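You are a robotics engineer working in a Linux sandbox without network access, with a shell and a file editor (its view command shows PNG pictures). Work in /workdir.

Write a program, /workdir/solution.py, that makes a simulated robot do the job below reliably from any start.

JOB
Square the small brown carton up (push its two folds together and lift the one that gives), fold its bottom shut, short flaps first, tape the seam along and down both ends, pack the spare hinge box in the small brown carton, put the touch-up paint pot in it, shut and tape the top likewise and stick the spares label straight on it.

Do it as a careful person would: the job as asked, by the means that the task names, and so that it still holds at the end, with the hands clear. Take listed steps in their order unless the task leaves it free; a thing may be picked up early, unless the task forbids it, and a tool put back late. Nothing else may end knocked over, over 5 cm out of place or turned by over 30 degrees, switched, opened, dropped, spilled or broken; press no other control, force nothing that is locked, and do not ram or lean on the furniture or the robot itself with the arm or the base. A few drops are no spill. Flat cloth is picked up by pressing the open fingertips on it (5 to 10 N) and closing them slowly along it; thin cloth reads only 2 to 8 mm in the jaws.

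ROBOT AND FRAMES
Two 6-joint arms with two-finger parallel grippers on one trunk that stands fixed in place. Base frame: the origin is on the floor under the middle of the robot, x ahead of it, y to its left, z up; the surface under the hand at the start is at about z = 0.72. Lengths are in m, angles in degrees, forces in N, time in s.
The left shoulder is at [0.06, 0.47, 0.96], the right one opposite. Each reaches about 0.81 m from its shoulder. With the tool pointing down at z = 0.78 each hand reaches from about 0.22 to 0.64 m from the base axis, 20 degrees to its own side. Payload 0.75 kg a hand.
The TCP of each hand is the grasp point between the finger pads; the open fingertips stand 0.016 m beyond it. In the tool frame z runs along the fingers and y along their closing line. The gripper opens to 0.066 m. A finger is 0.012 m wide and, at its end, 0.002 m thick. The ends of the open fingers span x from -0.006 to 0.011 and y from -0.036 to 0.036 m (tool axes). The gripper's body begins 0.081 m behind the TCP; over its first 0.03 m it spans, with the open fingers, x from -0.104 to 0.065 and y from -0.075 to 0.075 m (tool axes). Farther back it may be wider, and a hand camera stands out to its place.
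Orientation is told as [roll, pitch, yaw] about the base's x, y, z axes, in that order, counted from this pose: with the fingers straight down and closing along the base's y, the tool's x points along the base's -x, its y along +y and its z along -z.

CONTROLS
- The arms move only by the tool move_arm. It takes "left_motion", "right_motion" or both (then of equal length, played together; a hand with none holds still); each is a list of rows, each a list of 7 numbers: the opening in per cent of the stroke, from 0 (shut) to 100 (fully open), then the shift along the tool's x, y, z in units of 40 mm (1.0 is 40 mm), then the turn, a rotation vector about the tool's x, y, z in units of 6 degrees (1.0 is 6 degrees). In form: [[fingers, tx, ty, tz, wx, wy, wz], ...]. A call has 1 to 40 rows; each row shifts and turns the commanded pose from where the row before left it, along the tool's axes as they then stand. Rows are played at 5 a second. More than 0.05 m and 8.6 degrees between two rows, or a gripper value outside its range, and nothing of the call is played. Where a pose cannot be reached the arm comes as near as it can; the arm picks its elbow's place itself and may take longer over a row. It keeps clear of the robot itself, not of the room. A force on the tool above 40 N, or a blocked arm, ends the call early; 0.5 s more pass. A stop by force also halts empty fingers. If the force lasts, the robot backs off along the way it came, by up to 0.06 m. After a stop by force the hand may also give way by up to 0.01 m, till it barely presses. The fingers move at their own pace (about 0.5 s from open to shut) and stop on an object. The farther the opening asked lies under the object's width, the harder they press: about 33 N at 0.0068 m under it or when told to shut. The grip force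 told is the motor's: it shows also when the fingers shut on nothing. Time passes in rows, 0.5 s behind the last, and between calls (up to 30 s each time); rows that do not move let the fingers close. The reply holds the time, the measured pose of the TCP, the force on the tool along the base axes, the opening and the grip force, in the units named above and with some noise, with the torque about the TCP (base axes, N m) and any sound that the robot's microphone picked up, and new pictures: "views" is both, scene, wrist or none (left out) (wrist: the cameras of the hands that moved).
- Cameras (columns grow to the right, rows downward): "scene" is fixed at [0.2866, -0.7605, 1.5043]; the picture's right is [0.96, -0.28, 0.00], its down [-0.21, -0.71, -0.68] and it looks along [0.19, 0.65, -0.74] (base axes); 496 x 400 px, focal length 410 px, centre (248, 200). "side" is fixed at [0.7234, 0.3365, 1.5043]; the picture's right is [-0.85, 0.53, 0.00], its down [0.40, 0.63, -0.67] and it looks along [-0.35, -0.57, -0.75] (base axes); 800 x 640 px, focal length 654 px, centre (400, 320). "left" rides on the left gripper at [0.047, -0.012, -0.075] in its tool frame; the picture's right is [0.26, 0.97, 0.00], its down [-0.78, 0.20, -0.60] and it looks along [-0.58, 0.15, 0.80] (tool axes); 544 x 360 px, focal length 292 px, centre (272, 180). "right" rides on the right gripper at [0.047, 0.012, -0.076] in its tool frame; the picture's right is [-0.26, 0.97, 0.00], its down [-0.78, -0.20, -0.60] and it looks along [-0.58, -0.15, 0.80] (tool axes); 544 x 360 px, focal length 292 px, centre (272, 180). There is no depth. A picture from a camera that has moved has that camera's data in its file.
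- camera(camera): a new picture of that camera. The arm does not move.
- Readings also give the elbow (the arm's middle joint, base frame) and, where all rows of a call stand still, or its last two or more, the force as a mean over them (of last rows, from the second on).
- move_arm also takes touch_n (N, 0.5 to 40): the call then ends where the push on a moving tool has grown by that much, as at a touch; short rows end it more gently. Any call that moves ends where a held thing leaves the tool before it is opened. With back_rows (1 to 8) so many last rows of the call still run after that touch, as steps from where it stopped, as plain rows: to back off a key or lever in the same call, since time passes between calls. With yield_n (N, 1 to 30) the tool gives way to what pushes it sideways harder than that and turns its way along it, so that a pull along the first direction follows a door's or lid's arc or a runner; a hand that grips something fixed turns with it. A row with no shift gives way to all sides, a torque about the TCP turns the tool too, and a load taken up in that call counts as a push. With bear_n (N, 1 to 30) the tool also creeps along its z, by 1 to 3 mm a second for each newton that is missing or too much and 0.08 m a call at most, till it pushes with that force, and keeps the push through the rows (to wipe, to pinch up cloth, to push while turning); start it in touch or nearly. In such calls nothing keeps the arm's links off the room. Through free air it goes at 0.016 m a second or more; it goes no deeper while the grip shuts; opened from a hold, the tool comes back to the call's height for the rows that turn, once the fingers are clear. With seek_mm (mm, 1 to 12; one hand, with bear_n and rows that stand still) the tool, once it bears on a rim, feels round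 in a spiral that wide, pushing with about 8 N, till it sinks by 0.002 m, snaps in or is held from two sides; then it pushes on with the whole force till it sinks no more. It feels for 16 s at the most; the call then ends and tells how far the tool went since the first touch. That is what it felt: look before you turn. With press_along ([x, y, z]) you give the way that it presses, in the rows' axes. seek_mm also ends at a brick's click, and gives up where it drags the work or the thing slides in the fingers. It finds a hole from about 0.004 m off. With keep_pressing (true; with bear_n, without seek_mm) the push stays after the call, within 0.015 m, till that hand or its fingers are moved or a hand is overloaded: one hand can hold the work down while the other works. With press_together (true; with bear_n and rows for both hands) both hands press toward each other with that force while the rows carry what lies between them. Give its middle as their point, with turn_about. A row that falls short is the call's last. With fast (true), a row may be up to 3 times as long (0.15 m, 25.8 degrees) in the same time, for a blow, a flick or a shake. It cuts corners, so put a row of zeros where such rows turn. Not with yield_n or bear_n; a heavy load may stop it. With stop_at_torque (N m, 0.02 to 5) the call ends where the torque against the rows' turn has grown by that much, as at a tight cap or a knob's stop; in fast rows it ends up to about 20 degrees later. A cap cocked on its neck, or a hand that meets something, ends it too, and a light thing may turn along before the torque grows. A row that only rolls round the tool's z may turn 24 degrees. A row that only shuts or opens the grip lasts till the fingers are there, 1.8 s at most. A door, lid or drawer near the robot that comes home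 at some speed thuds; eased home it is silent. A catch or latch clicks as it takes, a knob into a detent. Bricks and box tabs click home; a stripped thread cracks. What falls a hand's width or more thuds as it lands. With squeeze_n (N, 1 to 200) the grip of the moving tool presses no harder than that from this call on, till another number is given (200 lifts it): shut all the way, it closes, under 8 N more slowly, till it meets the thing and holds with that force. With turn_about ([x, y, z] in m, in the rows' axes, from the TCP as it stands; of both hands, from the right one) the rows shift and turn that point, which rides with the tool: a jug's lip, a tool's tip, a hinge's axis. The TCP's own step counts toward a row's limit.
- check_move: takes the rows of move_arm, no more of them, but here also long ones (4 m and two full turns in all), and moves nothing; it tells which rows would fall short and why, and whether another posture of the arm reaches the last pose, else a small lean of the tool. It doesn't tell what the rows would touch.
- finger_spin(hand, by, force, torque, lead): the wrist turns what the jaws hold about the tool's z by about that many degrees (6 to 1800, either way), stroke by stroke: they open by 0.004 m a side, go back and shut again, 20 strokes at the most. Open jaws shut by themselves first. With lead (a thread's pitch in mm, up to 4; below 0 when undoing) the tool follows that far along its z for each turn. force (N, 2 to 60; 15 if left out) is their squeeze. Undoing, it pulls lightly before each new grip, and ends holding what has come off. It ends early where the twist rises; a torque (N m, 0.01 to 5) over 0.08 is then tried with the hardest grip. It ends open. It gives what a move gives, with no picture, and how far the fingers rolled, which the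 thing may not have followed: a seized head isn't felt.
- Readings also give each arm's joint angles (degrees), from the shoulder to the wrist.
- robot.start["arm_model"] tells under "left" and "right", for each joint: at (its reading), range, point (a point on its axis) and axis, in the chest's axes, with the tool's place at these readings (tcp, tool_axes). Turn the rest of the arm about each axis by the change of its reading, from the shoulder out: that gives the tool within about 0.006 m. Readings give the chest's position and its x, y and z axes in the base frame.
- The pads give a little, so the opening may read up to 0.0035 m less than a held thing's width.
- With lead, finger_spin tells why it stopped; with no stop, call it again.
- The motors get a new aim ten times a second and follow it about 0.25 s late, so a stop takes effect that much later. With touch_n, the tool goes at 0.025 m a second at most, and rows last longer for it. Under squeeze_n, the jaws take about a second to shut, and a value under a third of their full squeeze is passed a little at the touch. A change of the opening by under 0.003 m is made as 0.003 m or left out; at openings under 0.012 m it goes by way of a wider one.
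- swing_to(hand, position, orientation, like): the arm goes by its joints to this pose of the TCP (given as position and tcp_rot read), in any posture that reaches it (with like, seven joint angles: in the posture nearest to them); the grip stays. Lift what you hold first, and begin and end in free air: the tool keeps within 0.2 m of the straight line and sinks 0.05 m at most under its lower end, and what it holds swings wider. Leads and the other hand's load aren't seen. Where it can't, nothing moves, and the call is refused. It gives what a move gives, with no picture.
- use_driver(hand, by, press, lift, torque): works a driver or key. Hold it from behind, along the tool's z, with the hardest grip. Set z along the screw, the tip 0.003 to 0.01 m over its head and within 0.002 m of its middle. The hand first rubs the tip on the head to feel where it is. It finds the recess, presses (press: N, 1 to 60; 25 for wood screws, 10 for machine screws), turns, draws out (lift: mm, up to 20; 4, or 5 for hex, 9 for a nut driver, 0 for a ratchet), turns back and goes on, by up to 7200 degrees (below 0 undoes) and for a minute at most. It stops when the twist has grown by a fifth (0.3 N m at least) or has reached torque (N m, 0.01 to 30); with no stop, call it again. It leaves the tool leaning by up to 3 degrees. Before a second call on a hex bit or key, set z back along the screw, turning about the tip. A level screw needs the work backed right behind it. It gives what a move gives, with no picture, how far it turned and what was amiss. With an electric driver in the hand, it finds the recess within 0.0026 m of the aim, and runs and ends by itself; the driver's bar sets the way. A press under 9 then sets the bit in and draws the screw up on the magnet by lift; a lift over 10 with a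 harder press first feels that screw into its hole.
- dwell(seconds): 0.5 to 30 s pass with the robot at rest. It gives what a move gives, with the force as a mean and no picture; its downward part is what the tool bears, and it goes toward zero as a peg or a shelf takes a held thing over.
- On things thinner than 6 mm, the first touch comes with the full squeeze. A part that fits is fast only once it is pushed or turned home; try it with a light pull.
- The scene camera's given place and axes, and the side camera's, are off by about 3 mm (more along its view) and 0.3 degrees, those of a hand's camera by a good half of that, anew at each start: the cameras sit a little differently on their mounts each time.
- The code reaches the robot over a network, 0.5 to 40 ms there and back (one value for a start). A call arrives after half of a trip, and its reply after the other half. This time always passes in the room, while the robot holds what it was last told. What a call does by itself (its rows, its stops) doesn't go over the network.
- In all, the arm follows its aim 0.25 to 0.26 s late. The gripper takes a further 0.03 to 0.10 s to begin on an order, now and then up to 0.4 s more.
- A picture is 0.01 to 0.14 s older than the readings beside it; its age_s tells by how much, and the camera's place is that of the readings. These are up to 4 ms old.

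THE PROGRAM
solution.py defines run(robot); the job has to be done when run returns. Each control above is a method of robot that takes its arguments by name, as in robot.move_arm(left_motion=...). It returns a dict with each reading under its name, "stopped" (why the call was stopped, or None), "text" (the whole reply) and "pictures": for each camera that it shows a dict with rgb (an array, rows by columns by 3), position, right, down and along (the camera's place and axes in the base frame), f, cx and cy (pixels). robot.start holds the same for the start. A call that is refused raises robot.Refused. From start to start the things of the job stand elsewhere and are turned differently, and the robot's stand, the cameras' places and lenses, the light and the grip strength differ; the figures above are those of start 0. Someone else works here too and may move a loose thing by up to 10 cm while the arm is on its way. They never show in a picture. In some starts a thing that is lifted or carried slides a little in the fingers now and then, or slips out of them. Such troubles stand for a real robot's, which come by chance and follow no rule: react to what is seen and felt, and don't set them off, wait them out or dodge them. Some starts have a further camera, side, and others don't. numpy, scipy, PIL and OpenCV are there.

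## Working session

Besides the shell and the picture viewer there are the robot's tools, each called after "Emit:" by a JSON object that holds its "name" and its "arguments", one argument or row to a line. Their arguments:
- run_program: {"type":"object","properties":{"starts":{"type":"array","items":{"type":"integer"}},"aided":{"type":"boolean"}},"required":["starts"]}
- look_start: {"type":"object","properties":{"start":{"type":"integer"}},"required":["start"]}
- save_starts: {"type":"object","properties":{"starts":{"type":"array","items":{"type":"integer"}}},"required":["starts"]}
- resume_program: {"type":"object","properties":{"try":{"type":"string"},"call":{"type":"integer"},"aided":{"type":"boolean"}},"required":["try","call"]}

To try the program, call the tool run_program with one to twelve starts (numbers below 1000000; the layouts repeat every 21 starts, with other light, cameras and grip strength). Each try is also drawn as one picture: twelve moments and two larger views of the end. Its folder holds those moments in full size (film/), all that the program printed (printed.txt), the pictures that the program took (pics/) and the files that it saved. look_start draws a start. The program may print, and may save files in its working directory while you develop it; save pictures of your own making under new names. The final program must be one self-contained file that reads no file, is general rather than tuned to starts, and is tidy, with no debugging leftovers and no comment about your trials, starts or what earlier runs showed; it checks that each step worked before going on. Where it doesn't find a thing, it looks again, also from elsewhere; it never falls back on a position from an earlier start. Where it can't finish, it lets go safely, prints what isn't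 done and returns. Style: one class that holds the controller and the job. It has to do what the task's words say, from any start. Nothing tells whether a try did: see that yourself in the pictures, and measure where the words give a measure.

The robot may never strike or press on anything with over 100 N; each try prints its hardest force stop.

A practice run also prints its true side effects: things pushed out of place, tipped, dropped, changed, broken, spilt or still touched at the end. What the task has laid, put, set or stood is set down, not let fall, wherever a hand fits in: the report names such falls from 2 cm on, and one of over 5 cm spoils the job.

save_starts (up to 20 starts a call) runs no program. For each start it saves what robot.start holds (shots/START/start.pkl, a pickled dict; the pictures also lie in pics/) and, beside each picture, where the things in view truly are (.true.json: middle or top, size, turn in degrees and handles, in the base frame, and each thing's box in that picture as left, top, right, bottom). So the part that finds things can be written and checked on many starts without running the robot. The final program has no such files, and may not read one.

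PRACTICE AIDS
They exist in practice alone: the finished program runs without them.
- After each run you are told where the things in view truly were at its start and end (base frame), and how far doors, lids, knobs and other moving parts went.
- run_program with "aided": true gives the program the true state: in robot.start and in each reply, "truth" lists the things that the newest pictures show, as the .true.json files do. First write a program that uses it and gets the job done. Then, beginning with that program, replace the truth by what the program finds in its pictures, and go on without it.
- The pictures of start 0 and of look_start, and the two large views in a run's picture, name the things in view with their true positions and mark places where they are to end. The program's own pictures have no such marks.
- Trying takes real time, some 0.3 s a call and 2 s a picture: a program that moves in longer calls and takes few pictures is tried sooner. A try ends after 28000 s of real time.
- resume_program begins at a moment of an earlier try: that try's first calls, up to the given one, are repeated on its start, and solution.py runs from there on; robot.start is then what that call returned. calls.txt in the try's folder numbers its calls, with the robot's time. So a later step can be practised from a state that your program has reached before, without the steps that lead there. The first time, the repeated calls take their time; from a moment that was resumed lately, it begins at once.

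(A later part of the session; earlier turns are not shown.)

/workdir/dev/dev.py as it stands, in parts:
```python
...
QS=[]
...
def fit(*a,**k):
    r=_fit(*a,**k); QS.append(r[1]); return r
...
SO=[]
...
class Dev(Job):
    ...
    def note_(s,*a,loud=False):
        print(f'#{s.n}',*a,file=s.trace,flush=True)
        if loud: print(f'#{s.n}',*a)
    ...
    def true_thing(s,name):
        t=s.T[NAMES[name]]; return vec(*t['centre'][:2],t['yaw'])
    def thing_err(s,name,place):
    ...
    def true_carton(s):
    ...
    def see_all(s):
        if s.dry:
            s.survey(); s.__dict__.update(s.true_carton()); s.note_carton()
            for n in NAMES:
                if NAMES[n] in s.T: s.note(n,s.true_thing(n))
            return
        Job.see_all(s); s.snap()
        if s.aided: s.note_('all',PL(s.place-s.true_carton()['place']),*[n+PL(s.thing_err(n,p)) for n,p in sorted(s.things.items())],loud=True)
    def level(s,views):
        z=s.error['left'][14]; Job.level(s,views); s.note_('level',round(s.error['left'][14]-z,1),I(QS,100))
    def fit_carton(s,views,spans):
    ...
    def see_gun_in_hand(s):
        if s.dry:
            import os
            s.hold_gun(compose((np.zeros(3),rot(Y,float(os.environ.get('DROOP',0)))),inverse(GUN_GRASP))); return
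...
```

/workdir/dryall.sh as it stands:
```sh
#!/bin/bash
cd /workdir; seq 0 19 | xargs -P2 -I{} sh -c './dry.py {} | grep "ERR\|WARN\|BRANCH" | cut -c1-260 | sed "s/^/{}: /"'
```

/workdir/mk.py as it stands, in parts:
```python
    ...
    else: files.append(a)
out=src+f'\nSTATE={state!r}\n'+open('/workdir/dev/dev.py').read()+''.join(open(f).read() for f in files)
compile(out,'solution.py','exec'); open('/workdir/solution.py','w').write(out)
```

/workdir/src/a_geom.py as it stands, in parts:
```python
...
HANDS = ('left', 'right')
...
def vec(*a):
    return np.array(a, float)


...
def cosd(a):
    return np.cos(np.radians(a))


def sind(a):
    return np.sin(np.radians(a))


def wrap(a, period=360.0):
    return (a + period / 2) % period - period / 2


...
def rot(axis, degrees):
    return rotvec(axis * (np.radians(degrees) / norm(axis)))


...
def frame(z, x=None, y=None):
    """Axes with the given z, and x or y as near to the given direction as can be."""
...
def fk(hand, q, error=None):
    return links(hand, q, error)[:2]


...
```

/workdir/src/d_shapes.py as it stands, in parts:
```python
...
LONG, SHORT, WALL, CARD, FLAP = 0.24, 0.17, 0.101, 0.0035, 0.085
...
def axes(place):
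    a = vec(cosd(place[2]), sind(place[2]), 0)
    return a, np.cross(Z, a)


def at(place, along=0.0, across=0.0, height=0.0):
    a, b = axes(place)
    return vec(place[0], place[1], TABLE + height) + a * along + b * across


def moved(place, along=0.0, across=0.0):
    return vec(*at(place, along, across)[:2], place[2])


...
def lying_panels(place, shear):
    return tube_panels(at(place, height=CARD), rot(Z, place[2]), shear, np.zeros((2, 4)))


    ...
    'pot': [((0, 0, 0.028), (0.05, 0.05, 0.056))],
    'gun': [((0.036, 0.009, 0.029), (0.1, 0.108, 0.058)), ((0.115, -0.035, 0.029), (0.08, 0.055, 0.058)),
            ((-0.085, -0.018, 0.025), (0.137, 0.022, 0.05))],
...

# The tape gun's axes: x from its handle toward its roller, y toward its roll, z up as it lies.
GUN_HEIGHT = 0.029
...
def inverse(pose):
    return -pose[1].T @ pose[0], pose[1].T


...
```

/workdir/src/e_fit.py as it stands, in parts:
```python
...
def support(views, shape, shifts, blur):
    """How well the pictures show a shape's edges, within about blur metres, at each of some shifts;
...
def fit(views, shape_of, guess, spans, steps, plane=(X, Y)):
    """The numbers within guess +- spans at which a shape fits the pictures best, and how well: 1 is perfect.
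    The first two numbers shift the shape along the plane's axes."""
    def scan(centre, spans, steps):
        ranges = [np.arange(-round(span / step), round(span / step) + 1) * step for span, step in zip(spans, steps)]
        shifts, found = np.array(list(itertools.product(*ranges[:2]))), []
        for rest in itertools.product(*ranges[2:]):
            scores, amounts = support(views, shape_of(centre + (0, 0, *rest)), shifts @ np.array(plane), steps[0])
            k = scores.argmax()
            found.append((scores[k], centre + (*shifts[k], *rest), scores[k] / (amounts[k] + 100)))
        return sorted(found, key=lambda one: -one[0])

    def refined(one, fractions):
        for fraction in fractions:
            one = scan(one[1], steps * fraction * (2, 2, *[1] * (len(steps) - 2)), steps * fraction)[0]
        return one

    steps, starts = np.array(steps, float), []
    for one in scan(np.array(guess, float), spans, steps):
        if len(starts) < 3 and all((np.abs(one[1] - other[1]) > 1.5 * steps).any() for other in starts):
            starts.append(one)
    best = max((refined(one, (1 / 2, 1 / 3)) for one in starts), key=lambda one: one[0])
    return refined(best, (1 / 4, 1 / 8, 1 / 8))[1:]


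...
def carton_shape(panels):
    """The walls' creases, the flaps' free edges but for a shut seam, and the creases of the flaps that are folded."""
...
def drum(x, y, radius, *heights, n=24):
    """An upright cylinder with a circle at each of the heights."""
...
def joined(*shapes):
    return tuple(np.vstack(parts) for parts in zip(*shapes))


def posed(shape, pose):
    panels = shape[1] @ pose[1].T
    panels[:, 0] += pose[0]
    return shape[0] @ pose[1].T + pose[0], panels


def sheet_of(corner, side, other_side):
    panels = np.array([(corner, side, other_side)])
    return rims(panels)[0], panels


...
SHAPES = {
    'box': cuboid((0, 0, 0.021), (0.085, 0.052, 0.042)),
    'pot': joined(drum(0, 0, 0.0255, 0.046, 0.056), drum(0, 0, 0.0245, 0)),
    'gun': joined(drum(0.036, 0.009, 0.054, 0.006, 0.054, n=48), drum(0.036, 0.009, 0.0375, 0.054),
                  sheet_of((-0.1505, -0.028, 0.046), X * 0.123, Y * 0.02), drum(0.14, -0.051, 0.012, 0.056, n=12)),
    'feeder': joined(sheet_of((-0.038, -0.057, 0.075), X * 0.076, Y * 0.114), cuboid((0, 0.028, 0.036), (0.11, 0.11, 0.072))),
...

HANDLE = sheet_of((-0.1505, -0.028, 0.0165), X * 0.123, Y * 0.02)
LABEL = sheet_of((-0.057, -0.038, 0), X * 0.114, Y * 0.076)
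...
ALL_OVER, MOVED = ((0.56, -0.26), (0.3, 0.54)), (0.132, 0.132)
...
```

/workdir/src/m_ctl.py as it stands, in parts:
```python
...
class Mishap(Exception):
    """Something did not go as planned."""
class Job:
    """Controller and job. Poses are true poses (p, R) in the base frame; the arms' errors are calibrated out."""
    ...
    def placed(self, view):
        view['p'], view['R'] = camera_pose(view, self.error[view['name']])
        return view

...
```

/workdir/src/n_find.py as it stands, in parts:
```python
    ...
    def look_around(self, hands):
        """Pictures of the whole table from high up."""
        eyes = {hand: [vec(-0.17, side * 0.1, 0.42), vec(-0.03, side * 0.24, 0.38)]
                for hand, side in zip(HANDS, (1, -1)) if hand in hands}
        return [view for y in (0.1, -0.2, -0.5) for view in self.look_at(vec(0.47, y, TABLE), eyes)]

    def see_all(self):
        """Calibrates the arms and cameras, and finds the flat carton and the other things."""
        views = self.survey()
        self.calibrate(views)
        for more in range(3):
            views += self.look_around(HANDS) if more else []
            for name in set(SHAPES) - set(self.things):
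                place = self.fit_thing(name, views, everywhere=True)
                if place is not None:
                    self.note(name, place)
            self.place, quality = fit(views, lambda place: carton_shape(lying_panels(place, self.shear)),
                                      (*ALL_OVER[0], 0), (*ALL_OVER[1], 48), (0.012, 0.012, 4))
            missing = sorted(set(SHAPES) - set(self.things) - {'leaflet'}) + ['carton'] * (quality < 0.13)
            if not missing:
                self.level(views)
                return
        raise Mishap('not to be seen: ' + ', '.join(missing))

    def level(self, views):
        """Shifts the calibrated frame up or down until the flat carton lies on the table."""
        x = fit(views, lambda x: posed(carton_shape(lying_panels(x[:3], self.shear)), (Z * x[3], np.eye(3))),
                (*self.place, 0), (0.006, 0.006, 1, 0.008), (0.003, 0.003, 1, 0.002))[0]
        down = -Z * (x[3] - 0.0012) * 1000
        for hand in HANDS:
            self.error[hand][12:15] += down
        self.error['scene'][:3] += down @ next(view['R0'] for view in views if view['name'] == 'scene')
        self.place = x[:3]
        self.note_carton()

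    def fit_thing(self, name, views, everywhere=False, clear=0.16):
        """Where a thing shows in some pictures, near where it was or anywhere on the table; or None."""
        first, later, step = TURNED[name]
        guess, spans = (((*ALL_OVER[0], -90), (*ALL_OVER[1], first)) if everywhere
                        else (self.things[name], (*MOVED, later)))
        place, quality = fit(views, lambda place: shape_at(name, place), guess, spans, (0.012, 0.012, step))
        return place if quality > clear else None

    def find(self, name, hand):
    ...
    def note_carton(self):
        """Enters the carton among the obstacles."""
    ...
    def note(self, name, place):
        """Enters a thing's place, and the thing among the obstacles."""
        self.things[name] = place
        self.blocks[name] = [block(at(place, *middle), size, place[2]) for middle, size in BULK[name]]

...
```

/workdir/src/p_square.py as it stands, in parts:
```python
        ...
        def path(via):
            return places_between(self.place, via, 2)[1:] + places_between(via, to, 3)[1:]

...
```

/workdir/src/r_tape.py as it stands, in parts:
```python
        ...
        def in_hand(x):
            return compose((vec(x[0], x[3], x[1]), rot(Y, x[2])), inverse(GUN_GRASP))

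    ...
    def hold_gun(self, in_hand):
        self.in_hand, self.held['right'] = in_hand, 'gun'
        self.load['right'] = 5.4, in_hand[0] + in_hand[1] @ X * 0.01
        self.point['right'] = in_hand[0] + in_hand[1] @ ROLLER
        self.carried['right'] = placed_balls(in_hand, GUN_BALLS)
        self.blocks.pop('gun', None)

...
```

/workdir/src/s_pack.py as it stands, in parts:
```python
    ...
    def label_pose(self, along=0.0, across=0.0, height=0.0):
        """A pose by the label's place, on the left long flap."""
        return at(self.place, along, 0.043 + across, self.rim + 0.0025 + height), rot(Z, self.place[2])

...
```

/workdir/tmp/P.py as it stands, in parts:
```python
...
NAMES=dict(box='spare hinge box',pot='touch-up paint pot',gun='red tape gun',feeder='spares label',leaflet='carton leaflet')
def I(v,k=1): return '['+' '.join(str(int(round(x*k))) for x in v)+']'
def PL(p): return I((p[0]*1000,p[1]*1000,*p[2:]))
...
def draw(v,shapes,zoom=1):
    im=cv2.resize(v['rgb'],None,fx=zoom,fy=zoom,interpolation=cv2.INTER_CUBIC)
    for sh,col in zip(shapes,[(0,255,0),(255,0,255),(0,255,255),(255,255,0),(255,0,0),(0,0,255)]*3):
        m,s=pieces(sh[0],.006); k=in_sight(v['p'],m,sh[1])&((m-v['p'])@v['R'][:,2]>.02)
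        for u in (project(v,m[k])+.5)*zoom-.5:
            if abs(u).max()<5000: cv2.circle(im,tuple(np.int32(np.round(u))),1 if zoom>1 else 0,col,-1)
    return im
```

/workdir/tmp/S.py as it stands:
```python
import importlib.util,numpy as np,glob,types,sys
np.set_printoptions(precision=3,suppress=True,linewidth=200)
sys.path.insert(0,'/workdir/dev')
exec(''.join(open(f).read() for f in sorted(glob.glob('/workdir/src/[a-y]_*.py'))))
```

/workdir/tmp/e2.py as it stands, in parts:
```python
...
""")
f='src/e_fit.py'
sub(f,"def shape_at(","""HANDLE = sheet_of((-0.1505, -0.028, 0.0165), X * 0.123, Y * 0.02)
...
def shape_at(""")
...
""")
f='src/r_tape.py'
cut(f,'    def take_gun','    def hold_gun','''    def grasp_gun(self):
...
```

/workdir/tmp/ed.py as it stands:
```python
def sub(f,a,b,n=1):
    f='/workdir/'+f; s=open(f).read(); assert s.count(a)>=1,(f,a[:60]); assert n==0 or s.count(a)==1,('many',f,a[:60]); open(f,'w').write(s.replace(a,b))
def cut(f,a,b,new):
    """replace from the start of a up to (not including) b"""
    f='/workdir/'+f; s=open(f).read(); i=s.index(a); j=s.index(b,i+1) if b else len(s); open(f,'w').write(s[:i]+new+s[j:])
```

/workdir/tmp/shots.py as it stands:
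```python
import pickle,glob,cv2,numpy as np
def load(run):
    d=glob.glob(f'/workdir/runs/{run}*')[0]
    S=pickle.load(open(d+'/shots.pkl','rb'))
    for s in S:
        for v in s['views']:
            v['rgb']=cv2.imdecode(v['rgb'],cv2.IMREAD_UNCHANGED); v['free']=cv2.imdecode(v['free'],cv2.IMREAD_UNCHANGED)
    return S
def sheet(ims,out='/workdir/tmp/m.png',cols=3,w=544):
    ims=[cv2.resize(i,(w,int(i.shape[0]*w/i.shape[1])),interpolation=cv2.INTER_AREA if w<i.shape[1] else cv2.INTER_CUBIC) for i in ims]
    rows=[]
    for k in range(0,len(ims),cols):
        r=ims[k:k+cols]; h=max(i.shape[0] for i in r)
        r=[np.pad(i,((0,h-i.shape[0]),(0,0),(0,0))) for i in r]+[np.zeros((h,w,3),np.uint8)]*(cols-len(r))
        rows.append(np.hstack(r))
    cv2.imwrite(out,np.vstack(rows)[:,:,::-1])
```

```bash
    def fit_thing(s,name,views,everywhere=False,clear=.16):
        if s.dry: return s.things[name]
        if clear<.2 and len(views)!=17: s.keep(name,views)
        p=Job.fit_thing(s,name,views,everywhere,clear); e=s.thing_err(name,p) if p is not None else None
        moved=name in s.things and norm(s.thing_err(name,s.things[name])[:2])>.025
        if clear<.2 or p is not None or moved:
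            s.note_('thing',s.where(),name,f'q{QS[-1]*100:.0f}',None if p is None else 'err'+PL(e),'MOVED'*int(moved),
                loud=moved or (clear<.2 if p is None else norm(e[:2])>.013 or abs(e[2])>5))
        return p
    def true_in_hand(s):
        g=s.T['red tape gun']; ce=vec(*g['centre']); hd=vec(*g['handles'][0]); p,R=s.pose('right'); v=-R[:,1]
        u=unit(ce-hd-v*.017); v=unit(v-u*(u@v)); return compose(inverse((p,R)),(ce,np.column_stack([u,v,np.cross(u,v)])))
    def hold_gun(s,in_hand):
        if not s.held['right'] and not s.dry: s.keep('gun closed',[s.look('right')],in_hand=s.true_in_hand() if s.aided else None,got=in_hand)
        Job.hold_gun(s,in_hand)
    def see_gun_in_hand(s):
        if s.dry:
            import os
            s.hold_gun(compose((np.zeros(3),rot(Y,float(os.environ.get('DROOP',0)))),inverse(GUN_GRASP))); return
        V=[s.look(n) for n in ('right','left','scene')]; h=s.true_in_hand() if s.aided else None
        s.keep('gun held',V,in_hand=h,tool=s.pose('right')); Job.see_gun_in_hand(s); s.snap()
        f=lambda h:I(inverse(h)[0],1000)+f' {np.degrees(np.arcsin(h[1][2,0])):.1f}'
        s.note_('gun in hand',f(s.in_hand),f'q{QS[-1]*100:.0f}',*(['true',f(h),'roller err',I(h[1].T@(s.in_hand[0]+s.in_hand[1]@ROLLER-h[0]-h[1]@ROLLER),1000)] if s.aided else []),loud='tape_seam' in s.where(2))
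    def taped_at(s,along):
        ok=Job.taped_at(s,along); s.note_('tape',along,round(SO[-1],2),loud=not ok and not s.dry); return ok or s.dry
    def label_on_feeder(s,views,top):
        s.keep('label held',views); ok=Job.label_on_feeder(s,views,top); s.note_('feeder',round(SO[-1],2)); return ok and not s.dry
    def label_on_carton(s):
        ok=Job.label_on_carton(s); s.note_('label',round(SO[-1],2)); return ok if not s.dry else 'label' in s.way_back
    def span(s):
        d=Job.span(s); s.note_('span',round(d*1000)); return d+(.1 if s.dry and 'pinch' in s.where(2) else 0)
    def extra(s):
        if s.lying or 'C right wall' not in s.T: return ''
        try: t=s.true_carton()
        except KeyError: return ''
        if t['lying']: return ''
        out=PL(t['place'])+I(t['flaps']); loc=lambda p:I(rot(Z,-t['place'][2])@(p-at(t['place'],height=t['rim']+.0022)),1000)
        if s.held.get('right')=='gun':
            h=s.true_in_hand(); ce,Rg=compose(s.pose('right'),h)
            out+=' roller'+loc(ce+Rg@ROLLER)+f' GAM{np.degrees(np.arcsin(h[1][2,0])):.0f}'
        elif s.held.get('right'):
            g=s.T[NAMES[s.held['right']]]; ce=vec(*g['centre']); p,R=s.pose('right'); out+=' at'+loc(ce)+' inhand'+I(R.T@(ce-p),1000)+f" t{g['tilt']}"
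        if s.held.get('left') or 'label' in s.way_back:
            g=s.T['spares label']; ce=vec(*g['centre']); p,R=s.pose('left'); out+=' label'+loc(ce)+' inhand'+I(R.T@(ce-p),1000)+f" y{g['yaw']} t{g['tilt']}"
        return out
KNOWN={'stops so far','time_s','chest position','chest axes','taken'}
def run(robot):
    c=Dev(robot)
    try: experiment(c)
    except Exception as e: print('ERROR',[f'{f.name}:{f.lineno}' for f in traceback.extract_tb(e.__traceback__)[1:]],repr(e))
    if not c.dry: pickle.dump(c.states,open('states.pkl','wb')); pickle.dump(c.shots,open('shots.pkl','wb'))
    c.trace.close()
E
cat > dev/x.py <<'E'
def experiment(c):
    if STATE:
        skip=[c.stage-1]; persist=c.persist; c.see_all=lambda:None; c.stage=0
        def later(*a):
            if skip[0]>0: skip[0]-=1; c.stage+=1
            else: persist(*a)
        Dev.persist_,Dev.persist=Dev.persist,lambda s,*a:later(*a); persist=lambda *a:Dev.persist_(c,*a); del c.see_all; Dev.see_all=lambda s:None
    c.work()
E
./mk.py dev/x.py && time ./dry.py 7 | tail -20; df -h /workdir | tail -1; du -sh runs
```

```text
swing_to right [ 29.  21. 113.   0.  45.  15.]
swing_to left [ 64.  37.  88. -12.  35.  28.]
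swing_to right [  26.   -1.  120.  -47.  -18. -104.]
swing_to left [ 43.  18.  96. -45. -18. -93.]
swing_to left [ 42.  10. 100. -40.  18.  13.]
swing_to right [ 23.  -9. 125. -44.  18.  -8.]
In doubt: the label is 25 degrees askew.
The carton is packed, taped and labelled.
/dev/vda        252G  2.7G   79G   4% /
1.1G	runs
real	0m17.263s
user	0m16.716s
sys	0m0.280s
```

```bash
cd /workdir && sed -i 's/"ERR\\|WARN\\|BRANCH"/"ERR\\|WARN\\|RECOV\\|Giving\\|again"/' dryall.sh && time ./dryall.sh 2>&1 | sort -n | head -30
```

```text
real	2m23.979s
user	4m42.898s
sys	0m3.242s
```

Emit:
{"name": "run_program", "arguments": {
  "starts": [0,5,1,2],
  "aided": true
}}

```text
start 0: the program ran to its end; ended at 27 s after 25 calls; force stops 0; side effects: none; picture: runs/074_start0/film.png
truly, at the start (base frame, m): small brown carton middle [0.407, -0.115, 0.722], turned -96.0 degrees; spare hinge box middle [0.418, -0.448, 0.741], turned 14.0 degrees; small brown carton inside top [0.363, -0.11, 0.808], turned -96.0 degrees; touch-up paint pot middle [0.558, -0.436, 0.748], turned -112.0 degrees; spares label middle [0.467, 0.099, 0.795], turned -81.0 degrees; small brown carton left bottom flap middle [0.322, -0.07, 0.729], turned to 0.0 degrees (shut 90.0, open 0.0); small brown carton front bottom flap middle [0.314, -0.105, 0.722], turned to 0.0 degrees (shut 90.0, open 0.0); small brown carton left wall middle [0.411, -0.08, 0.729], turned to 2.0 degrees (shut 90.0, open 0.0); small brown carton back wall middle [0.389, -0.284, 0.732], turned to 178.0 degrees (shut 90.0, open 0.0); small brown carton right wall middle [0.385, -0.319, 0.725], turned to 2.0 degrees (shut 90.0, open 0.0); small brown carton back bottom flap middle [0.296, -0.274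, 0.732], turned to 0.0 degrees (shut 90.0, open 0.0); small brown carton right bottom flap middle [0.296, -0.309, 0.725], turned to -0.0 degrees (shut 90.0, open 0.0); label feeder middle [0.493, 0.104, 0.757], turned -81.0 degrees; small brown carton back top flap middle [0.482, -0.294, 0.732], turned to 0.0 degrees (shut 90.0, open 0.0); small brown carton left top flap middle [0.5, -0.089, 0.729], turned to 0.0 degrees (shut 90.0, open 0.0); small brown carton front top flap middle [0.501, -0.125, 0.722], turned to 0.0 degrees (shut 90.0, open 0.0)
truly, at the end (base frame, m): small brown carton middle [0.407, -0.115, 0.722], turned -96.0 degrees; spare hinge box middle [0.418, -0.448, 0.741], turned 14.0 degrees; small brown carton inside top [0.363, -0.11, 0.808], turned -96.0 degrees; touch-up paint pot middle [0.558, -0.436, 0.748], turned -112.0 degrees; spares label middle [0.467, 0.099, 0.795], turned -81.0 degrees; label feeder middle [0.493, 0.104, 0.757], turned -81.0 degrees; red tape gun middle [0.461, -0.593, 0.749], turned -10.0 degrees; small brown carton right wall middle [0.385, -0.319, 0.725], turned to 2.0 degrees (shut 90.0, open 0.0); small brown carton left bottom flap middle [0.322, -0.07, 0.729], turned to 0.0 degrees (shut 90.0, open 0.0); small brown carton right bottom flap middle [0.296, -0.309, 0.725], turned to -0.0 degrees (shut 90.0, open 0.0); small brown carton back wall middle [0.389, -0.284, 0.732], turned to 178.0 degrees (shut 90.0, open 0.0); small brown carton back bottom flap middle [0.296, -0.274, 0.732], turned to 0.0 degrees (shut 90.0, open 0.0); small brown carton left wall middle [0.411, -0.08, 0.729], turned to 2.0 degrees (shut 90.0, open 0.0); small brown carton back top flap middle [0.482, -0.294, 0.732], turned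 to 0.0 degrees (shut 90.0, open 0.0); small brown carton front bottom flap middle [0.314, -0.105, 0.722], turned to 0.0 degrees (shut 90.0, open 0.0); small brown carton left top flap middle [0.5, -0.089, 0.729], turned to 0.0 degrees (shut 90.0, open 0.0)
truly, parts that move: small brown carton left bottom flap turns from 90 (shut) to 0 (open) degrees: 0 at the start, 0 to 0 on the way, 0 at the end; small brown carton front bottom flap turns from 90 (shut) to 0 (open) degrees: 0 at the start, 0 to 0 on the way, 0 at the end; small brown carton left wall turns from 90 (shut) to 0 (open) degrees: 2 at the start, 2 to 2 on the way, 2 at the end; small brown carton back wall turns from 90 (shut) to 0 (open) degrees: 178 at the start, 178 to 178 on the way, 178 at the end; small brown carton right wall turns from 90 (shut) to 0 (open) degrees: 2 at the start, 2 to 2 on the way, 2 at the end; small brown carton back bottom flap turns from 90 (shut) to 0 (open) degrees: 0 at the start, 0 to 0 on the way, 0 at the end; small brown carton right bottom flap turns from 90 (shut) to 0 (open) degrees: -0 at the start, -0 to -0 on the way, -0 at the end; small brown carton back top flap turns from 90 (shut) to 0 (open) degrees: 0 at the start, 0 to 0 on the way, 0 at the end
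#25 thing see_all:1112 gun q26 err[51 39 -108] 
ERROR ['experiment:2198', 'work:2008', 'see_all:2122', 'see_all:1117'] TypeError("can't multiply sequence by non-int of type 'numpy.bool'")

start 5: the program ran to its end; ended at 27 s after 25 calls; force stops 0; side effects: none; picture: runs/074_start5/film.png
truly, at the start (base frame, m): small brown carton middle [0.46, -0.055, 0.722], turned -90.0 degrees; spare hinge box middle [0.439, -0.411, 0.741], turned 108.0 degrees; small brown carton inside top [0.415, -0.055, 0.808], turned -90.0 degrees; touch-up paint pot middle [0.59, -0.41, 0.748], turned -90.0 degrees; spares label middle [0.544, 0.16, 0.795], turned -90.0 degrees; small brown carton left bottom flap middle [0.37, -0.02, 0.729], turned to 0.0 degrees (shut 90.0, open 0.0); small brown carton front bottom flap middle [0.366, -0.055, 0.722], turned to 0.0 degrees (shut 90.0, open 0.0); small brown carton left wall middle [0.46, -0.02, 0.729], turned to 2.0 degrees (shut 90.0, open 0.0); small brown carton back bottom flap middle [0.366, -0.225, 0.732], turned to 0.0 degrees (shut 90.0, open 0.0); small brown carton right bottom flap middle [0.37, -0.26, 0.725], turned to -0.0 degrees (shut 90.0, open 0.0); small brown carton back wall middle [0.46, -0.225, 0.732], turned to 178.0 degrees (shut 90.0, open 0.0); label feeder middle [0.57, 0.16, 0.757], turned -90.0 degrees; small brown carton left top flap middle [0.55, -0.02, 0.729], turned to 0.0 degrees (shut 90.0, open 0.0); small brown carton front top flap middle [0.554, -0.055, 0.722], turned to 0.0 degrees (shut 90.0, open 0.0); small brown carton back top flap middle [0.554, -0.225, 0.732], turned to 0.0 degrees (shut 90.0, open 0.0); red tape gun middle [0.471, -0.537, 0.749],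 turned 0.0 degrees
truly, at the end (base frame, m): small brown carton middle [0.46, -0.055, 0.722], turned -90.0 degrees; spare hinge box middle [0.439, -0.411, 0.741], turned 108.0 degrees; small brown carton inside top [0.415, -0.055, 0.808], turned -90.0 degrees; touch-up paint pot middle [0.59, -0.41, 0.748], turned -90.0 degrees; spares label middle [0.544, 0.16, 0.795], turned -90.0 degrees; small brown carton left bottom flap middle [0.37, -0.02, 0.729], turned to 0.0 degrees (shut 90.0, open 0.0); red tape gun middle [0.471, -0.537, 0.749], turned 0.0 degrees; small brown carton front bottom flap middle [0.366, -0.055, 0.722], turned to 0.0 degrees (shut 90.0, open 0.0); small brown carton left wall middle [0.46, -0.02, 0.729], turned to 2.0 degrees (shut 90.0, open 0.0); label feeder middle [0.57, 0.16, 0.757], turned -90.0 degrees; small brown carton right bottom flap middle [0.37, -0.26, 0.725], turned to -0.0 degrees (shut 90.0, open 0.0); small brown carton right wall middle [0.46, -0.26, 0.725], turned to 2.0 degrees (shut 90.0, open 0.0); small brown carton back bottom flap middle [0.366, -0.225, 0.732], turned to 0.0 degrees (shut 90.0, open 0.0); orange t-shirt middle [0.427, -0.747, 0.764], its own corners (two of the hem, then the upper outer ends) [[0.333, -0.755, 0.723], [0.437, -0.729, 0.722], [0.346, -0.876, 0.732], [0.358, -0.688, 0.721]], the middle of its top edge [0.537, -0.779, 0.725], 12% lying open; small brown carton left top flap middle [0.55, -0.02, 0.729], turned to 0.0 degrees (shut 90.0, open 0.0); small brown carton back wall middle [0.46, -0.225, 0.732], turned to 178.0 degrees (shut 90.0, open 0.0)
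truly, parts that move: small brown carton left bottom flap turns from 90 (shut) to 0 (open) degrees: 0 at the start, 0 to 0 on the way, 0 at the end; small brown carton front bottom flap turns from 90 (shut) to 0 (open) degrees: 0 at the start, 0 to 0 on the way, 0 at the end; small brown carton left wall turns from 90 (shut) to 0 (open) degrees: 2 at the start, 2 to 2 on the way, 2 at the end; small brown carton back bottom flap turns from 90 (shut) to 0 (open) degrees: 0 at the start, 0 to 0 on the way, 0 at the end; small brown carton right bottom flap turns from 90 (shut) to 0 (open) degrees: -0 at the start, -0 to -0 on the way, -0 at the end; small brown carton back wall turns from 90 (shut) to 0 (open) degrees: 178 at the start, 178 to 178 on the way, 178 at the end; small brown carton left top flap turns from 90 (shut) to 0 (open) degrees: 0 at the start, 0 to 0 on the way, 0 at the end; small brown carton front top flap turns from 90 (shut) to 0 (open) degrees: 0 at the start, 0 to 0 on the way, 0 at the end
ERROR ['experiment:2198', 'work:2008', 'see_all:2122', 'see_all:1117'] TypeError("can't multiply sequence by non-int of type 'numpy.bool'")

start 1: the program ran to its end; ended at 27 s after 25 calls; force stops 0; side effects: none; picture: runs/074_start1/film.png
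truly, at the start (base frame, m): spare hinge box middle [0.399, -0.408, 0.741], turned -171.0 degrees; small brown carton inside top [0.358, 0.013, 0.808], turned -100.0 degrees; touch-up paint pot middle [0.533, -0.387, 0.748], turned -106.0 degrees; spares label middle [0.528, 0.165, 0.795], turned -92.0 degrees; small brown carton right top flap middle [0.453, -0.213, 0.725], turned to -0.0 degrees (shut 90.0, open 0.0); small brown carton back top flap middle [0.464, -0.179, 0.732], turned to 0.0 degrees (shut 90.0, open 0.0); small brown carton back wall middle [0.371, -0.162, 0.732], turned to 178.0 degrees (shut 90.0, open 0.0); small brown carton left bottom flap middle [0.32, 0.056, 0.729], turned to 0.0 degrees (shut 90.0, open 0.0); small brown carton left wall middle [0.408, 0.04, 0.729], turned to 2.0 degrees (shut 90.0, open 0.0); small brown carton front bottom flap middle [0.31, 0.022, 0.722], turned to 0.0 degrees (shut 90.0, open 0.0); small brown carton left top flap middle [0.497, 0.024, 0.729], turned to 0.0 degrees (shut 90.0, open 0.0); small brown carton back bottom flap middle [0.279, -0.145, 0.732], turned to 0.0 degrees (shut 90.0, open 0.0); small brown carton front top flap middle [0.494, -0.012, 0.722], turned to 0.0 degrees (shut 90.0, open 0.0); carton leaflet middle [0.689, -0.128, 0.853], turned -88.0 degrees; label feeder middle [0.554, 0.165, 0.757], turned -92.0 degrees; red tape gun middle [0.428, -0.551, 0.749], turned 9.0 degrees
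truly, at the end (base frame, m): small brown carton middle [0.402, 0.005, 0.722], turned -100.0 degrees; spare hinge box middle [0.399, -0.408, 0.741], turned -171.0 degrees; small brown carton inside top [0.358, 0.013, 0.808], turned -100.0 degrees; touch-up paint pot middle [0.533, -0.387, 0.748], turned -106.0 degrees; spares label middle [0.528, 0.165, 0.795], turned -92.0 degrees; small brown carton left bottom flap middle [0.32, 0.056, 0.729], turned to 0.0 degrees (shut 90.0, open 0.0); small brown carton front bottom flap middle [0.31, 0.022, 0.722], turned to 0.0 degrees (shut 90.0, open 0.0); small brown carton left wall middle [0.408, 0.04, 0.729], turned to 2.0 degrees (shut 90.0, open 0.0); red tape gun middle [0.428, -0.551, 0.749], turned 9.0 degrees; label feeder middle [0.554, 0.165, 0.757], turned -92.0 degrees; small brown carton left top flap middle [0.497, 0.024, 0.729], turned to 0.0 degrees (shut 90.0, open 0.0); small brown carton front top flap middle [0.494, -0.012, 0.722], turned to 0.0 degrees (shut 90.0, open 0.0); orange t-shirt middle [0.377, -0.747, 0.764], its own corners (two of the hem, then the upper outer ends) [[0.283, -0.755, 0.723], [0.387, -0.729, 0.722], [0.296, -0.876, 0.732], [0.308, -0.688, 0.721]], the middle of its top edge [0.487, -0.779, 0.725], 12% lying open; small brown carton back bottom flap middle [0.279, -0.145, 0.732], turned to 0.0 degrees (shut 90.0, open 0.0); small brown carton right top flap middle [0.453, -0.213, 0.725], turned to -0.0 degrees (shut 90.0, open 0.0); small brown carton right wall middle [0.365, -0.196, 0.725], turned to 2.0 degrees (shut 90.0, open 0.0)
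truly, parts that move: small brown carton right top flap turns from 90 (shut) to 0 (open) degrees: -0 at the start, -0 to -0 on the way, -0 at the end; small brown carton back top flap turns from 90 (shut) to 0 (open) degrees: 0 at the start, 0 to 0 on the way, 0 at the end; small brown carton back wall turns from 90 (shut) to 0 (open) degrees: 178 at the start, 178 to 178 on the way, 178 at the end; small brown carton left bottom flap turns from 90 (shut) to 0 (open) degrees: 0 at the start, 0 to 0 on the way, 0 at the end; small brown carton left wall turns from 90 (shut) to 0 (open) degrees: 2 at the start, 2 to 2 on the way, 2 at the end; small brown carton front bottom flap turns from 90 (shut) to 0 (open) degrees: 0 at the start, 0 to 0 on the way, 0 at the end; small brown carton left top flap turns from 90 (shut) to 0 (open) degrees: 0 at the start, 0 to 0 on the way, 0 at the end; small brown carton back bottom flap turns from 90 (shut) to 0 (open) degrees: 0 at the start, 0 to 0 on the way, 0 at the end
ERROR ['experiment:2198', 'work:2008', 'see_all:2122', 'see_all:1117'] TypeError("can't multiply sequence by non-int of type 'numpy.bool'")

start 2: the program ran to its end; ended at 27 s after 25 calls; force stops 0; side effects: none; picture: runs/074_start2/film.png
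truly, at the start (base frame, m): small brown carton middle [0.425, -0.112, 0.722], turned -84.0 degrees; spare hinge box middle [0.476, -0.432, 0.741], turned 1.0 degrees; small brown carton inside top [0.38, -0.116, 0.808], turned -84.0 degrees; touch-up paint pot middle [0.567, -0.426, 0.748], turned -100.0 degrees; spares label middle [0.535, 0.168, 0.795], turned -101.0 degrees; small brown carton back bottom flap middle [0.349, -0.291, 0.732], turned to 0.0 degrees (shut 90.0, open 0.0); small brown carton back wall middle [0.442, -0.281, 0.732], turned to 178.0 degrees (shut 90.0, open 0.0); small brown carton left bottom flap middle [0.332, -0.086, 0.729], turned to 0.0 degrees (shut 90.0, open 0.0); small brown carton front bottom flap middle [0.331, -0.122, 0.722], turned to 0.0 degrees (shut 90.0, open 0.0); small brown carton right top flap middle [0.536, -0.306, 0.725], turned to -0.0 degrees (shut 90.0, open 0.0); small brown carton left wall middle [0.421, -0.077, 0.729], turned to 2.0 degrees (shut 90.0, open 0.0); small brown carton back top flap middle [0.536, -0.271, 0.732], turned to 0.0 degrees (shut 90.0, open 0.0); red tape gun middle [0.573, -0.568, 0.749], turned 1.0 degrees; small brown carton left top flap middle [0.511, -0.068, 0.729], turned to 0.0 degrees (shut 90.0, open 0.0); small brown carton front top flap middle [0.518, -0.102, 0.722], turned to 0.0 degrees (shut 90.0, open 0.0); label feeder middle [0.56, 0.163, 0.757], turned -101.0 degrees
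truly, at the end (base frame, m): small brown carton middle [0.425, -0.112, 0.722], turned -84.0 degrees; spare hinge box middle [0.476, -0.432, 0.741], turned 1.0 degrees; small brown carton inside top [0.38, -0.116, 0.808], turned -84.0 degrees; touch-up paint pot middle [0.567, -0.426, 0.748], turned -100.0 degrees; spares label middle [0.535, 0.168, 0.795], turned -101.0 degrees; small brown carton right bottom flap middle [0.357, -0.325, 0.725], turned to -0.0 degrees (shut 90.0, open 0.0); label feeder middle [0.56, 0.163, 0.757], turned -101.0 degrees; small brown carton back bottom flap middle [0.349, -0.291, 0.732], turned to 0.0 degrees (shut 90.0, open 0.0); small brown carton left bottom flap middle [0.332, -0.086, 0.729], turned to 0.0 degrees (shut 90.0, open 0.0); small brown carton left wall middle [0.421, -0.077, 0.729], turned to 2.0 degrees (shut 90.0, open 0.0); small brown carton back wall middle [0.442, -0.281, 0.732], turned to 178.0 degrees (shut 90.0, open 0.0); small brown carton front bottom flap middle [0.331, -0.122, 0.722], turned to 0.0 degrees (shut 90.0, open 0.0); red tape gun middle [0.573, -0.568, 0.749], turned 1.0 degrees; small brown carton right top flap middle [0.536, -0.306, 0.725], turned to -0.0 degrees (shut 90.0, open 0.0); orange t-shirt middle [0.427, -0.747, 0.764], its own corners (two of the hem, then the upper outer ends) [[0.333, -0.755, 0.723], [0.437, -0.729, 0.722], [0.346, -0.876, 0.732], [0.358, -0.688, 0.721]], the middle of its top edge [0.537, -0.779, 0.725], 12% lying open; small brown carton left top flap middle [0.511, -0.068, 0.729], turned to 0.0 degrees (shut 90.0, open 0.0)
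truly, parts that move: small brown carton back bottom flap turns from 90 (shut) to 0 (open) degrees: 0 at the start, 0 to 0 on the way, 0 at the end; small brown carton back wall turns from 90 (shut) to 0 (open) degrees: 178 at the start, 178 to 178 on the way, 178 at the end; small brown carton left bottom flap turns from 90 (shut) to 0 (open) degrees: 0 at the start, 0 to 0 on the way, 0 at the end; small brown carton front bottom flap turns from 90 (shut) to 0 (open) degrees: 0 at the start, 0 to 0 on the way, 0 at the end; small brown carton right top flap turns from 90 (shut) to 0 (open) degrees: -0 at the start, -0 to -0 on the way, -0 at the end; small brown carton left wall turns from 90 (shut) to 0 (open) degrees: 2 at the start, 2 to 2 on the way, 2 at the end; small brown carton back top flap turns from 90 (shut) to 0 (open) degrees: 0 at the start, 0 to 0 on the way, 0 at the end; small brown carton left top flap turns from 90 (shut) to 0 (open) degrees: 0 at the start, 0 to 0 on the way, 0 at the end
ERROR ['experiment:2198', 'work:2008', 'see_all:2122', 'see_all:1117'] TypeError("can't multiply sequence by non-int of type 'numpy.bool'")
```

```bash
cd /workdir && sed -i "s/+ \['carton'\] \* (quality < 0.13)/+ (['carton'] if quality < 0.13 else [])/" src/n_find.py && cat > tmp/t6.py <<'E'
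exec(open('/workdir/tmp/P.py').read())
for run in sys.argv[1:]:
    s=load(run)[0]; V=s['views']; out=[run]
    j=Job.__new__(Job); j.things={}; j.blocks={}
    _fit=fit
    for name in ('gun',):
        t=s['T'][NAMES[name]]; t=vec(*t['centre'][:2],t['yaw'])
        x=j.fit_thing(name,V,True); e=x-t; e[2]=wrap(e[2],dict(box=180,pot=1).get(name,360))
        xt,q=fit(V,lambda p:shape_at(name,p),t,(.012,.012,8),(.012,.012,8))
        sc=lambda p,b:I(np.ravel(support(V,shape_at(name,p),np.zeros((1,3)),b)))
        out+=[name,PL(e),sc(x,.0015),sc(x,.012),'true',PL(xt-t),sc(xt,.0015),sc(xt,.012)]
    print(*out,flush=True)
    if run=='074_start0':
        best=sorted(V,key=lambda v:-support([v],shape_at(name,xt),np.zeros((1,3)),.0015)[1][0])[:3]
        sheet([draw(v,[shape_at(name,xt),shape_at(name,x)],2) for v in best],cols=3,w=620)
E
python3 tmp/t6.py 074_start0 074_start5 074_start1 074_start2 073_start7 073_start11 072_start10
```

```text
074_start0 gun [51 39 -108] [1360 5060] [1099 5029] true [5 1 0] [1792 4450] [1310 4423]
074_start5 gun [3 4 0] [2089 5390] [1435 5385] true [3 4 -1] [2075 5367] [1426 5372]
074_start1 gun [2 2 -1] [2087 5238] [1445 5243] true [3 1 1] [2059 5252] [1433 5275]
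074_start2 gun [3 0 0] [1872 4993] [1453 5002] true [2 1 0] [1904 5001] [1465 5016]
073_start7 gun [-4 1 -1] [1532 4521] [1174 4500] true [-5 2 -1] [1546 4518] [1167 4499]
073_start11 gun [8 4 0] [1751 4565] [1291 4570] true [9 5 0] [1777 4593] [1295 4582]
072_start10 gun [39 -27 84] [1422 4685] [923 4677] true [-2 2 0] [1810 4964] [1215 4988]
```

View /workdir/tmp/m.png

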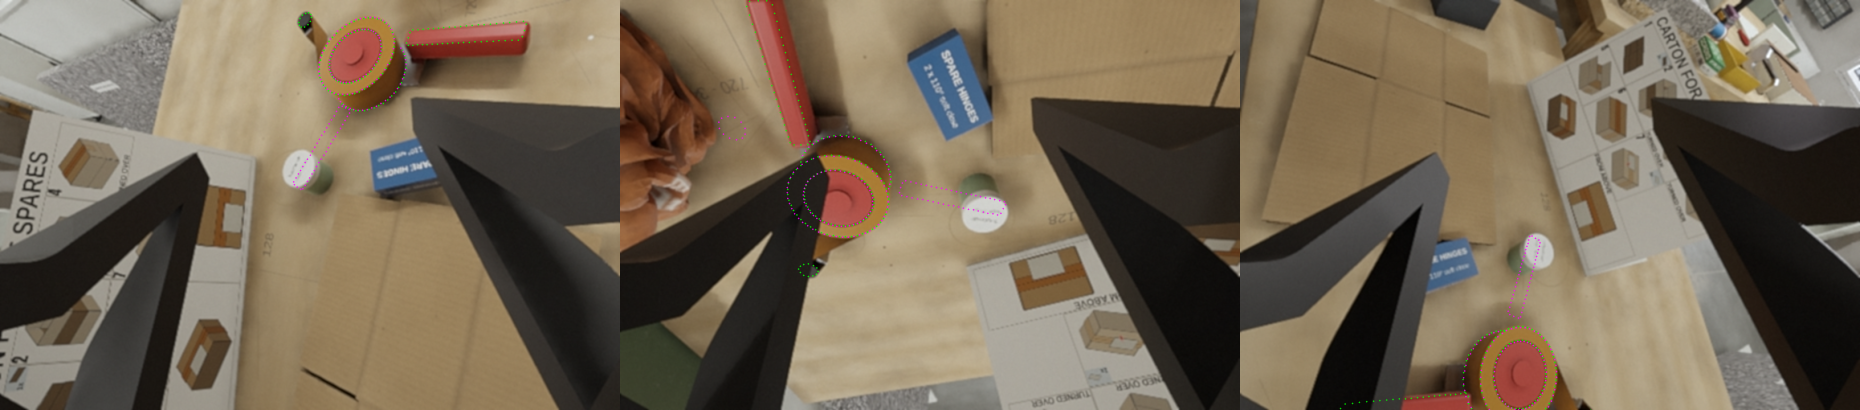

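```bash
cd /workdir && cat > tmp/e3.py <<'E'
import sys; sys.path.insert(0,'/workdir/tmp')
from ed import sub,cut
f='src/d_shapes.py'
cut(f,"    'gun': [","    'feeder'","""    'gun': [((0, 0, 0.029), (0.1, 0.108, 0.058)), ((0.079, -0.044, 0.029), (0.08, 0.055, 0.058)),
            ((-0.121, -0.027, 0.025), (0.137, 0.022, 0.05))],
""")
cut(f,"# The tape gun's axes","NOTHING","""# The tape gun's axes, from the middle of its roll: x away from its handle, y away from its roller, z up as it lies.
GUN_HEIGHT = 0.029
ROLLER, ROLLER_RADIUS = vec(0.105, -0.059, 0), 0.013
GUN_GRASP = vec(-0.082, -0.027, -0.006), frame([sind(38), 0, -cosd(38)], y=-Y)
GUN_BALLS = np.array([(0, 0, 0, 0.06), (0.105, -0.059, 0, 0.03), (0.064, -0.039, 0, 0.03),
                      (-0.166, -0.027, 0, 0.025), (-0.096, -0.027, 0, 0.025)])
""")
f='src/e_fit.py'
cut(f,"    'gun': joined","    'feeder'","""    'gun': joined(drum(0, 0, 0.054, 0.006, 0.054, n=48), drum(0, 0, 0.0375, 0.054),
                  sheet_of((-0.1865, -0.037, 0.046), X * 0.123, Y * 0.02), drum(0.104, -0.06, 0.012, 0.056, n=12)),
""")
sub(f,"HANDLE = sheet_of((-0.1505, -0.028, 0.0165)","HANDLE = sheet_of((-0.1865, -0.037, 0.0165)")
sub(f,"len(starts) < 3","len(starts) < 4")
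sub('src/r_tape.py',"in_hand[0] + in_hand[1] @ X * 0.01","in_hand[0] + in_hand[1] @ vec(-0.026, -0.009, 0)")
f='dev/dev.py'
sub(f,"t=s.T[NAMES[name]]; return vec(*t['centre'][:2],t['yaw'])","t=s.T[NAMES[name]]; p=vec(*t['centre'][:2],t['yaw']); return moved(p,.036,.009) if name=='gun' else p")
sub(f,"(ce,np.column_stack([u,v,np.cross(u,v)]))","(ce+u*.036+v*.009,np.column_stack([u,v,np.cross(u,v)]))")
E
python3 tmp/e3.py; cat >> tmp/P.py <<'E'
def true_thing(T,name):
    t=T[NAMES[name]]; p=vec(*t['centre'][:2],t['yaw']); return moved(p,.036,.009) if name=='gun' else p
def thing_err(T,name,x):
    e=x-true_thing(T,name); e[2]=wrap(e[2],dict(box=180,pot=1).get(name,360)); return e
def job(s):
    j=Job.__new__(Job); j.__dict__.update(things={},blocks={},lying=True,shear=2.,held=dict(left=None,right=None)); j.__dict__.update({k:v for k,v in s['state'].items() if v is not None}); return j
E
cat > tmp/t6.py <<'E'
exec(open('/workdir/tmp/P.py').read())
_fit=fit; Q=[]
def fit(*a,**k):
    r=_fit(*a,**k); Q.append(r[1]); return r
for run in sys.argv[1:]:
    s=load(run)[0]; j=job(s); j.things={}; j.lying=True; j.shear=2.; j.survey=lambda:s['views']; j.calibrate=lambda v:0; Q.clear(); t0=time.time(); z=j.error['left'][14]
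    j.see_all()
    print(run,PL(j.place-true_carton(s['T'])['place']),round(j.error['left'][14]-z,1),*[n+PL(thing_err(s['T'],n,p)) for n,p in sorted(j.things.items())],I(Q,100),round(time.time()-t0),flush=True)
E
(python3 tmp/t6.py 074_start0 074_start5 074_start1 074_start2 & python3 tmp/t6.py 073_start7 073_start11 072_start10; wait)
```

```text
074_start0 [2 1 0] -4.6 box[3 2 -1] feeder[6 1 2] gun[4 0 0] leaflet[7 2 0] pot[4 1 0] [35 22 29 31 39 19 26] 43
073_start7 [-1 -2 0] 0.0 box[-5 -1 0] feeder[1 -2 0] gun[-4 1 -1] leaflet[-1 -3 -1] pot[-5 -2 0] [30 27 28 37 33 27 28] 43
074_start5 [2 0 0] 0.2 box[4 2 0] feeder[3 1 0] gun[3 4 0] leaflet[4 2 0] pot[3 2 0] [45 28 31 31 38 28 29] 47
073_start11 [3 2 0] 0.2 box[6 2 1] feeder[2 6 2] gun[8 6 0] leaflet[6 5 0] pot[6 3 0] [35 22 24 41 38 30 31] 46
074_start1 [0 0 0] -1.5 box[3 0 1] feeder[2 2 0] gun[3 2 -1] leaflet[3 3 0] pot[2 1 0] [42 26 30 34 40 24 27] 48
072_start10 [-3 -1 0] -1.3 box[-2 -1 1] feeder[-1 -2 -1] gun[-2 2 0] leaflet[0 2 0] pot[-3 1 0] [31 28 30 43 36 25 29] 47
074_start2 [1 -1 0] -1.6 box[2 0 -1] feeder[3 1 0] gun[3 2 0] leaflet[5 1 0] pot[2 0 0] [36 26 30 29 37 25 29] 26
```

```bash
cd /workdir && cat > tmp/e4.py <<'E'
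import sys; sys.path.insert(0,'/workdir/tmp')
from ed import sub,cut
f='src/n_find.py'
cut(f,'        for more in range(3)','    def fit_thing','''        for more in range(3):
            views += self.look_around(HANDS) if more else []
            missing = [] if self.find_flat_carton(views) else ['carton']
            for name in sorted(set(SHAPES) - set(self.things)):
                place = self.fit_thing(name, views, everywhere=True)
                if place is not None:
                    self.note(name, place)
                elif name != 'leaflet' or not more:
                    missing.append(name)
            if not missing:
                return
        raise Mishap('not to be seen: ' + ', '.join(missing))

    def find_flat_carton(self, views):
        """Finds the flat carton, and shifts the calibrated frame up or down until it lies on the table."""
        def shape(x):
            return posed(carton_shape(lying_panels(x[:3], self.shear)), (Z * (x[3] + 0.0012), np.eye(3)))

        x = fit(views, shape, (*ALL_OVER[0], 0, 0), (*ALL_OVER[1], 48, 0), (0.012, 0.012, 4, 0.006))[0]
        x, quality = fit(views, shape, x, (0.006, 0.006, 1, 0.008), (0.003, 0.003, 1, 0.002))
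        if quality < 0.13:
            return False
        down = -Z * x[3] * 1000
        for hand in HANDS:
            self.error[hand][12:15] += down
        self.error['scene'][:3] += down @ next(view['R0'] for view in views if view['name'] == 'scene')
        for view in views:
            self.placed(view)
        self.place = x[:3]
        self.note_carton()
        return True

''')
sub('dev/dev.py',"""    def level(s,views):
        z=s.error['left'][14]; Job.level(s,views); s.note_('level',round(s.error['left'][14]-z,1),I(QS,100))""","""    def find_flat_carton(s,views):
        z=s.error['left'][14]; ok=Job.find_flat_carton(s,views); s.note_('level',round(s.error['left'][14]-z,1),I(QS,100)); return ok""")
E
python3 tmp/e4.py; cat > tmp/t13.py <<'E'
exec(open('/workdir/tmp/P.py').read())
_so=stands_out; SO=[]
def stands_out(*a):
    r=_so(*a); SO.append(r); return r
for run in sys.argv[1:]:
    S=load(run); print(run)
    for i,s in enumerate(S):
        j=job(s); V=s['views']; j.load={}; j.point={}; j.carried={}; j.doubts=[]
        if s['kind']=='gun held':
            j.look=lambda n:V[0]; j.pose=lambda h:fk('right',V[0]['q'],j.error['right'][6:]); j.see_gun_in_hand()
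            print(' gun',round(np.degrees(np.arcsin(j.in_hand[1][2,0])),1),round(np.degrees(np.arcsin(s['in_hand'][1][2,0])),1),I(inverse(j.in_hand)[0]+(.036,.009,0)-inverse(s['in_hand'])[0],1000))
        if s['kind']=='tape':
            j.views=V+S[i-1]['views'][1:2]; SO.clear(); [j.taped_at(a) for a in (-LONG,-.1,-.05,0,.05,.1,LONG)]; print(' tape',I(SO,100))
        if s['kind'] in('label held','feeder'):
            p=j.things['feeder']; j.label_on_feeder(V,(at(p,0,.015,.075),frame(Z,x=axes(p)[1]))); print(' ',s['kind'],round(SO[-1],2))
        if s['kind']=='carton' and i>=len(S)-2:
            j.views=V; j.label_on_carton(); print('  label',round(SO[-1],2),*fit(V, lambda x: posed(LABEL, (j.label_pose(*x[:2])[0], rot(Z, j.place[2] + x[2]))),(0, 0, 0), (0.03, 0.03, 24), (0.006, 0.006, 3), plane=axes(j.place)))
E
(python3 tmp/t6.py 074_start0 074_start5 > tmp/o1 & python3 tmp/t13.py 073_start7 073_start11 073_start0; wait; cat tmp/o1)
```

```text
073_start7
 gun 50.5 50.1 [-25 3 2]
 gun 49.4 51.4 [-27 -1 -2]
 tape [92 86 121 97 107 100 91]
 gun 51.1 50.8 [-30 2 3]
 gun 51.8 52.3 [-26 -1 -2]
 tape [61 98 102 124 117 111 86]
  feeder 0.81
  feeder 0.0
  label held 1.01
  label 1.68 [-0.018 -0.031 -1.25 ] 0.17801945040548153
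  label 0.96 [-0.004 -0.006 -0.75 ] 0.2982533168421051
073_start11
 gun 40.9 41.6 [-8 -2 -6]
 gun 36.5 41.3 [-10 -2 8]
 tape [100 91 96 95 96 99 102]
 gun 45.2 44.8 [-6 -3 -7]
 gun 45.4 44.4 [-5 -1 8]
 tape [61 95 99 93 97 109 91]
  feeder 0.99
  feeder 0.0
  label held 0.07
  label 1.32 [0.036 0.02  0.125] 0.1848858390817874
  label 1.99 [-0.001  0.004  0.   ] 0.4153819996533125
073_start0
 gun 48.2 47.7 [0 0 -3]
 gun 45.9 46.9 [1 0 1]
 tape [94 106 116 132 133 131 84]
 gun 50.3 49.3 [-19 -1 -2]
 gun 48.7 48.8 [-12 -1 3]
 tape [63 87 89 93 100 102 89]
  feeder 0.9
  feeder 0.0
  label held 0.01
  label 0.23 [0.035 0.02  0.125] 0.1640942758096362
  label 0.92 [0.001 0.002 0.75 ] 0.3495513670678462
074_start0 [2 1 0] -4.2 box[2 2 -1] feeder[3 1 -1] gun[3 3 0] leaflet[4 2 0] pot[2 1 0] [25 26 33 28 35 33 34] 31
074_start5 [3 -1 0] 0.0 box[4 2 0] feeder[3 1 0] gun[3 4 0] leaflet[4 2 0] pot[3 2 0] [28 29 45 28 38 31 31] 25
```

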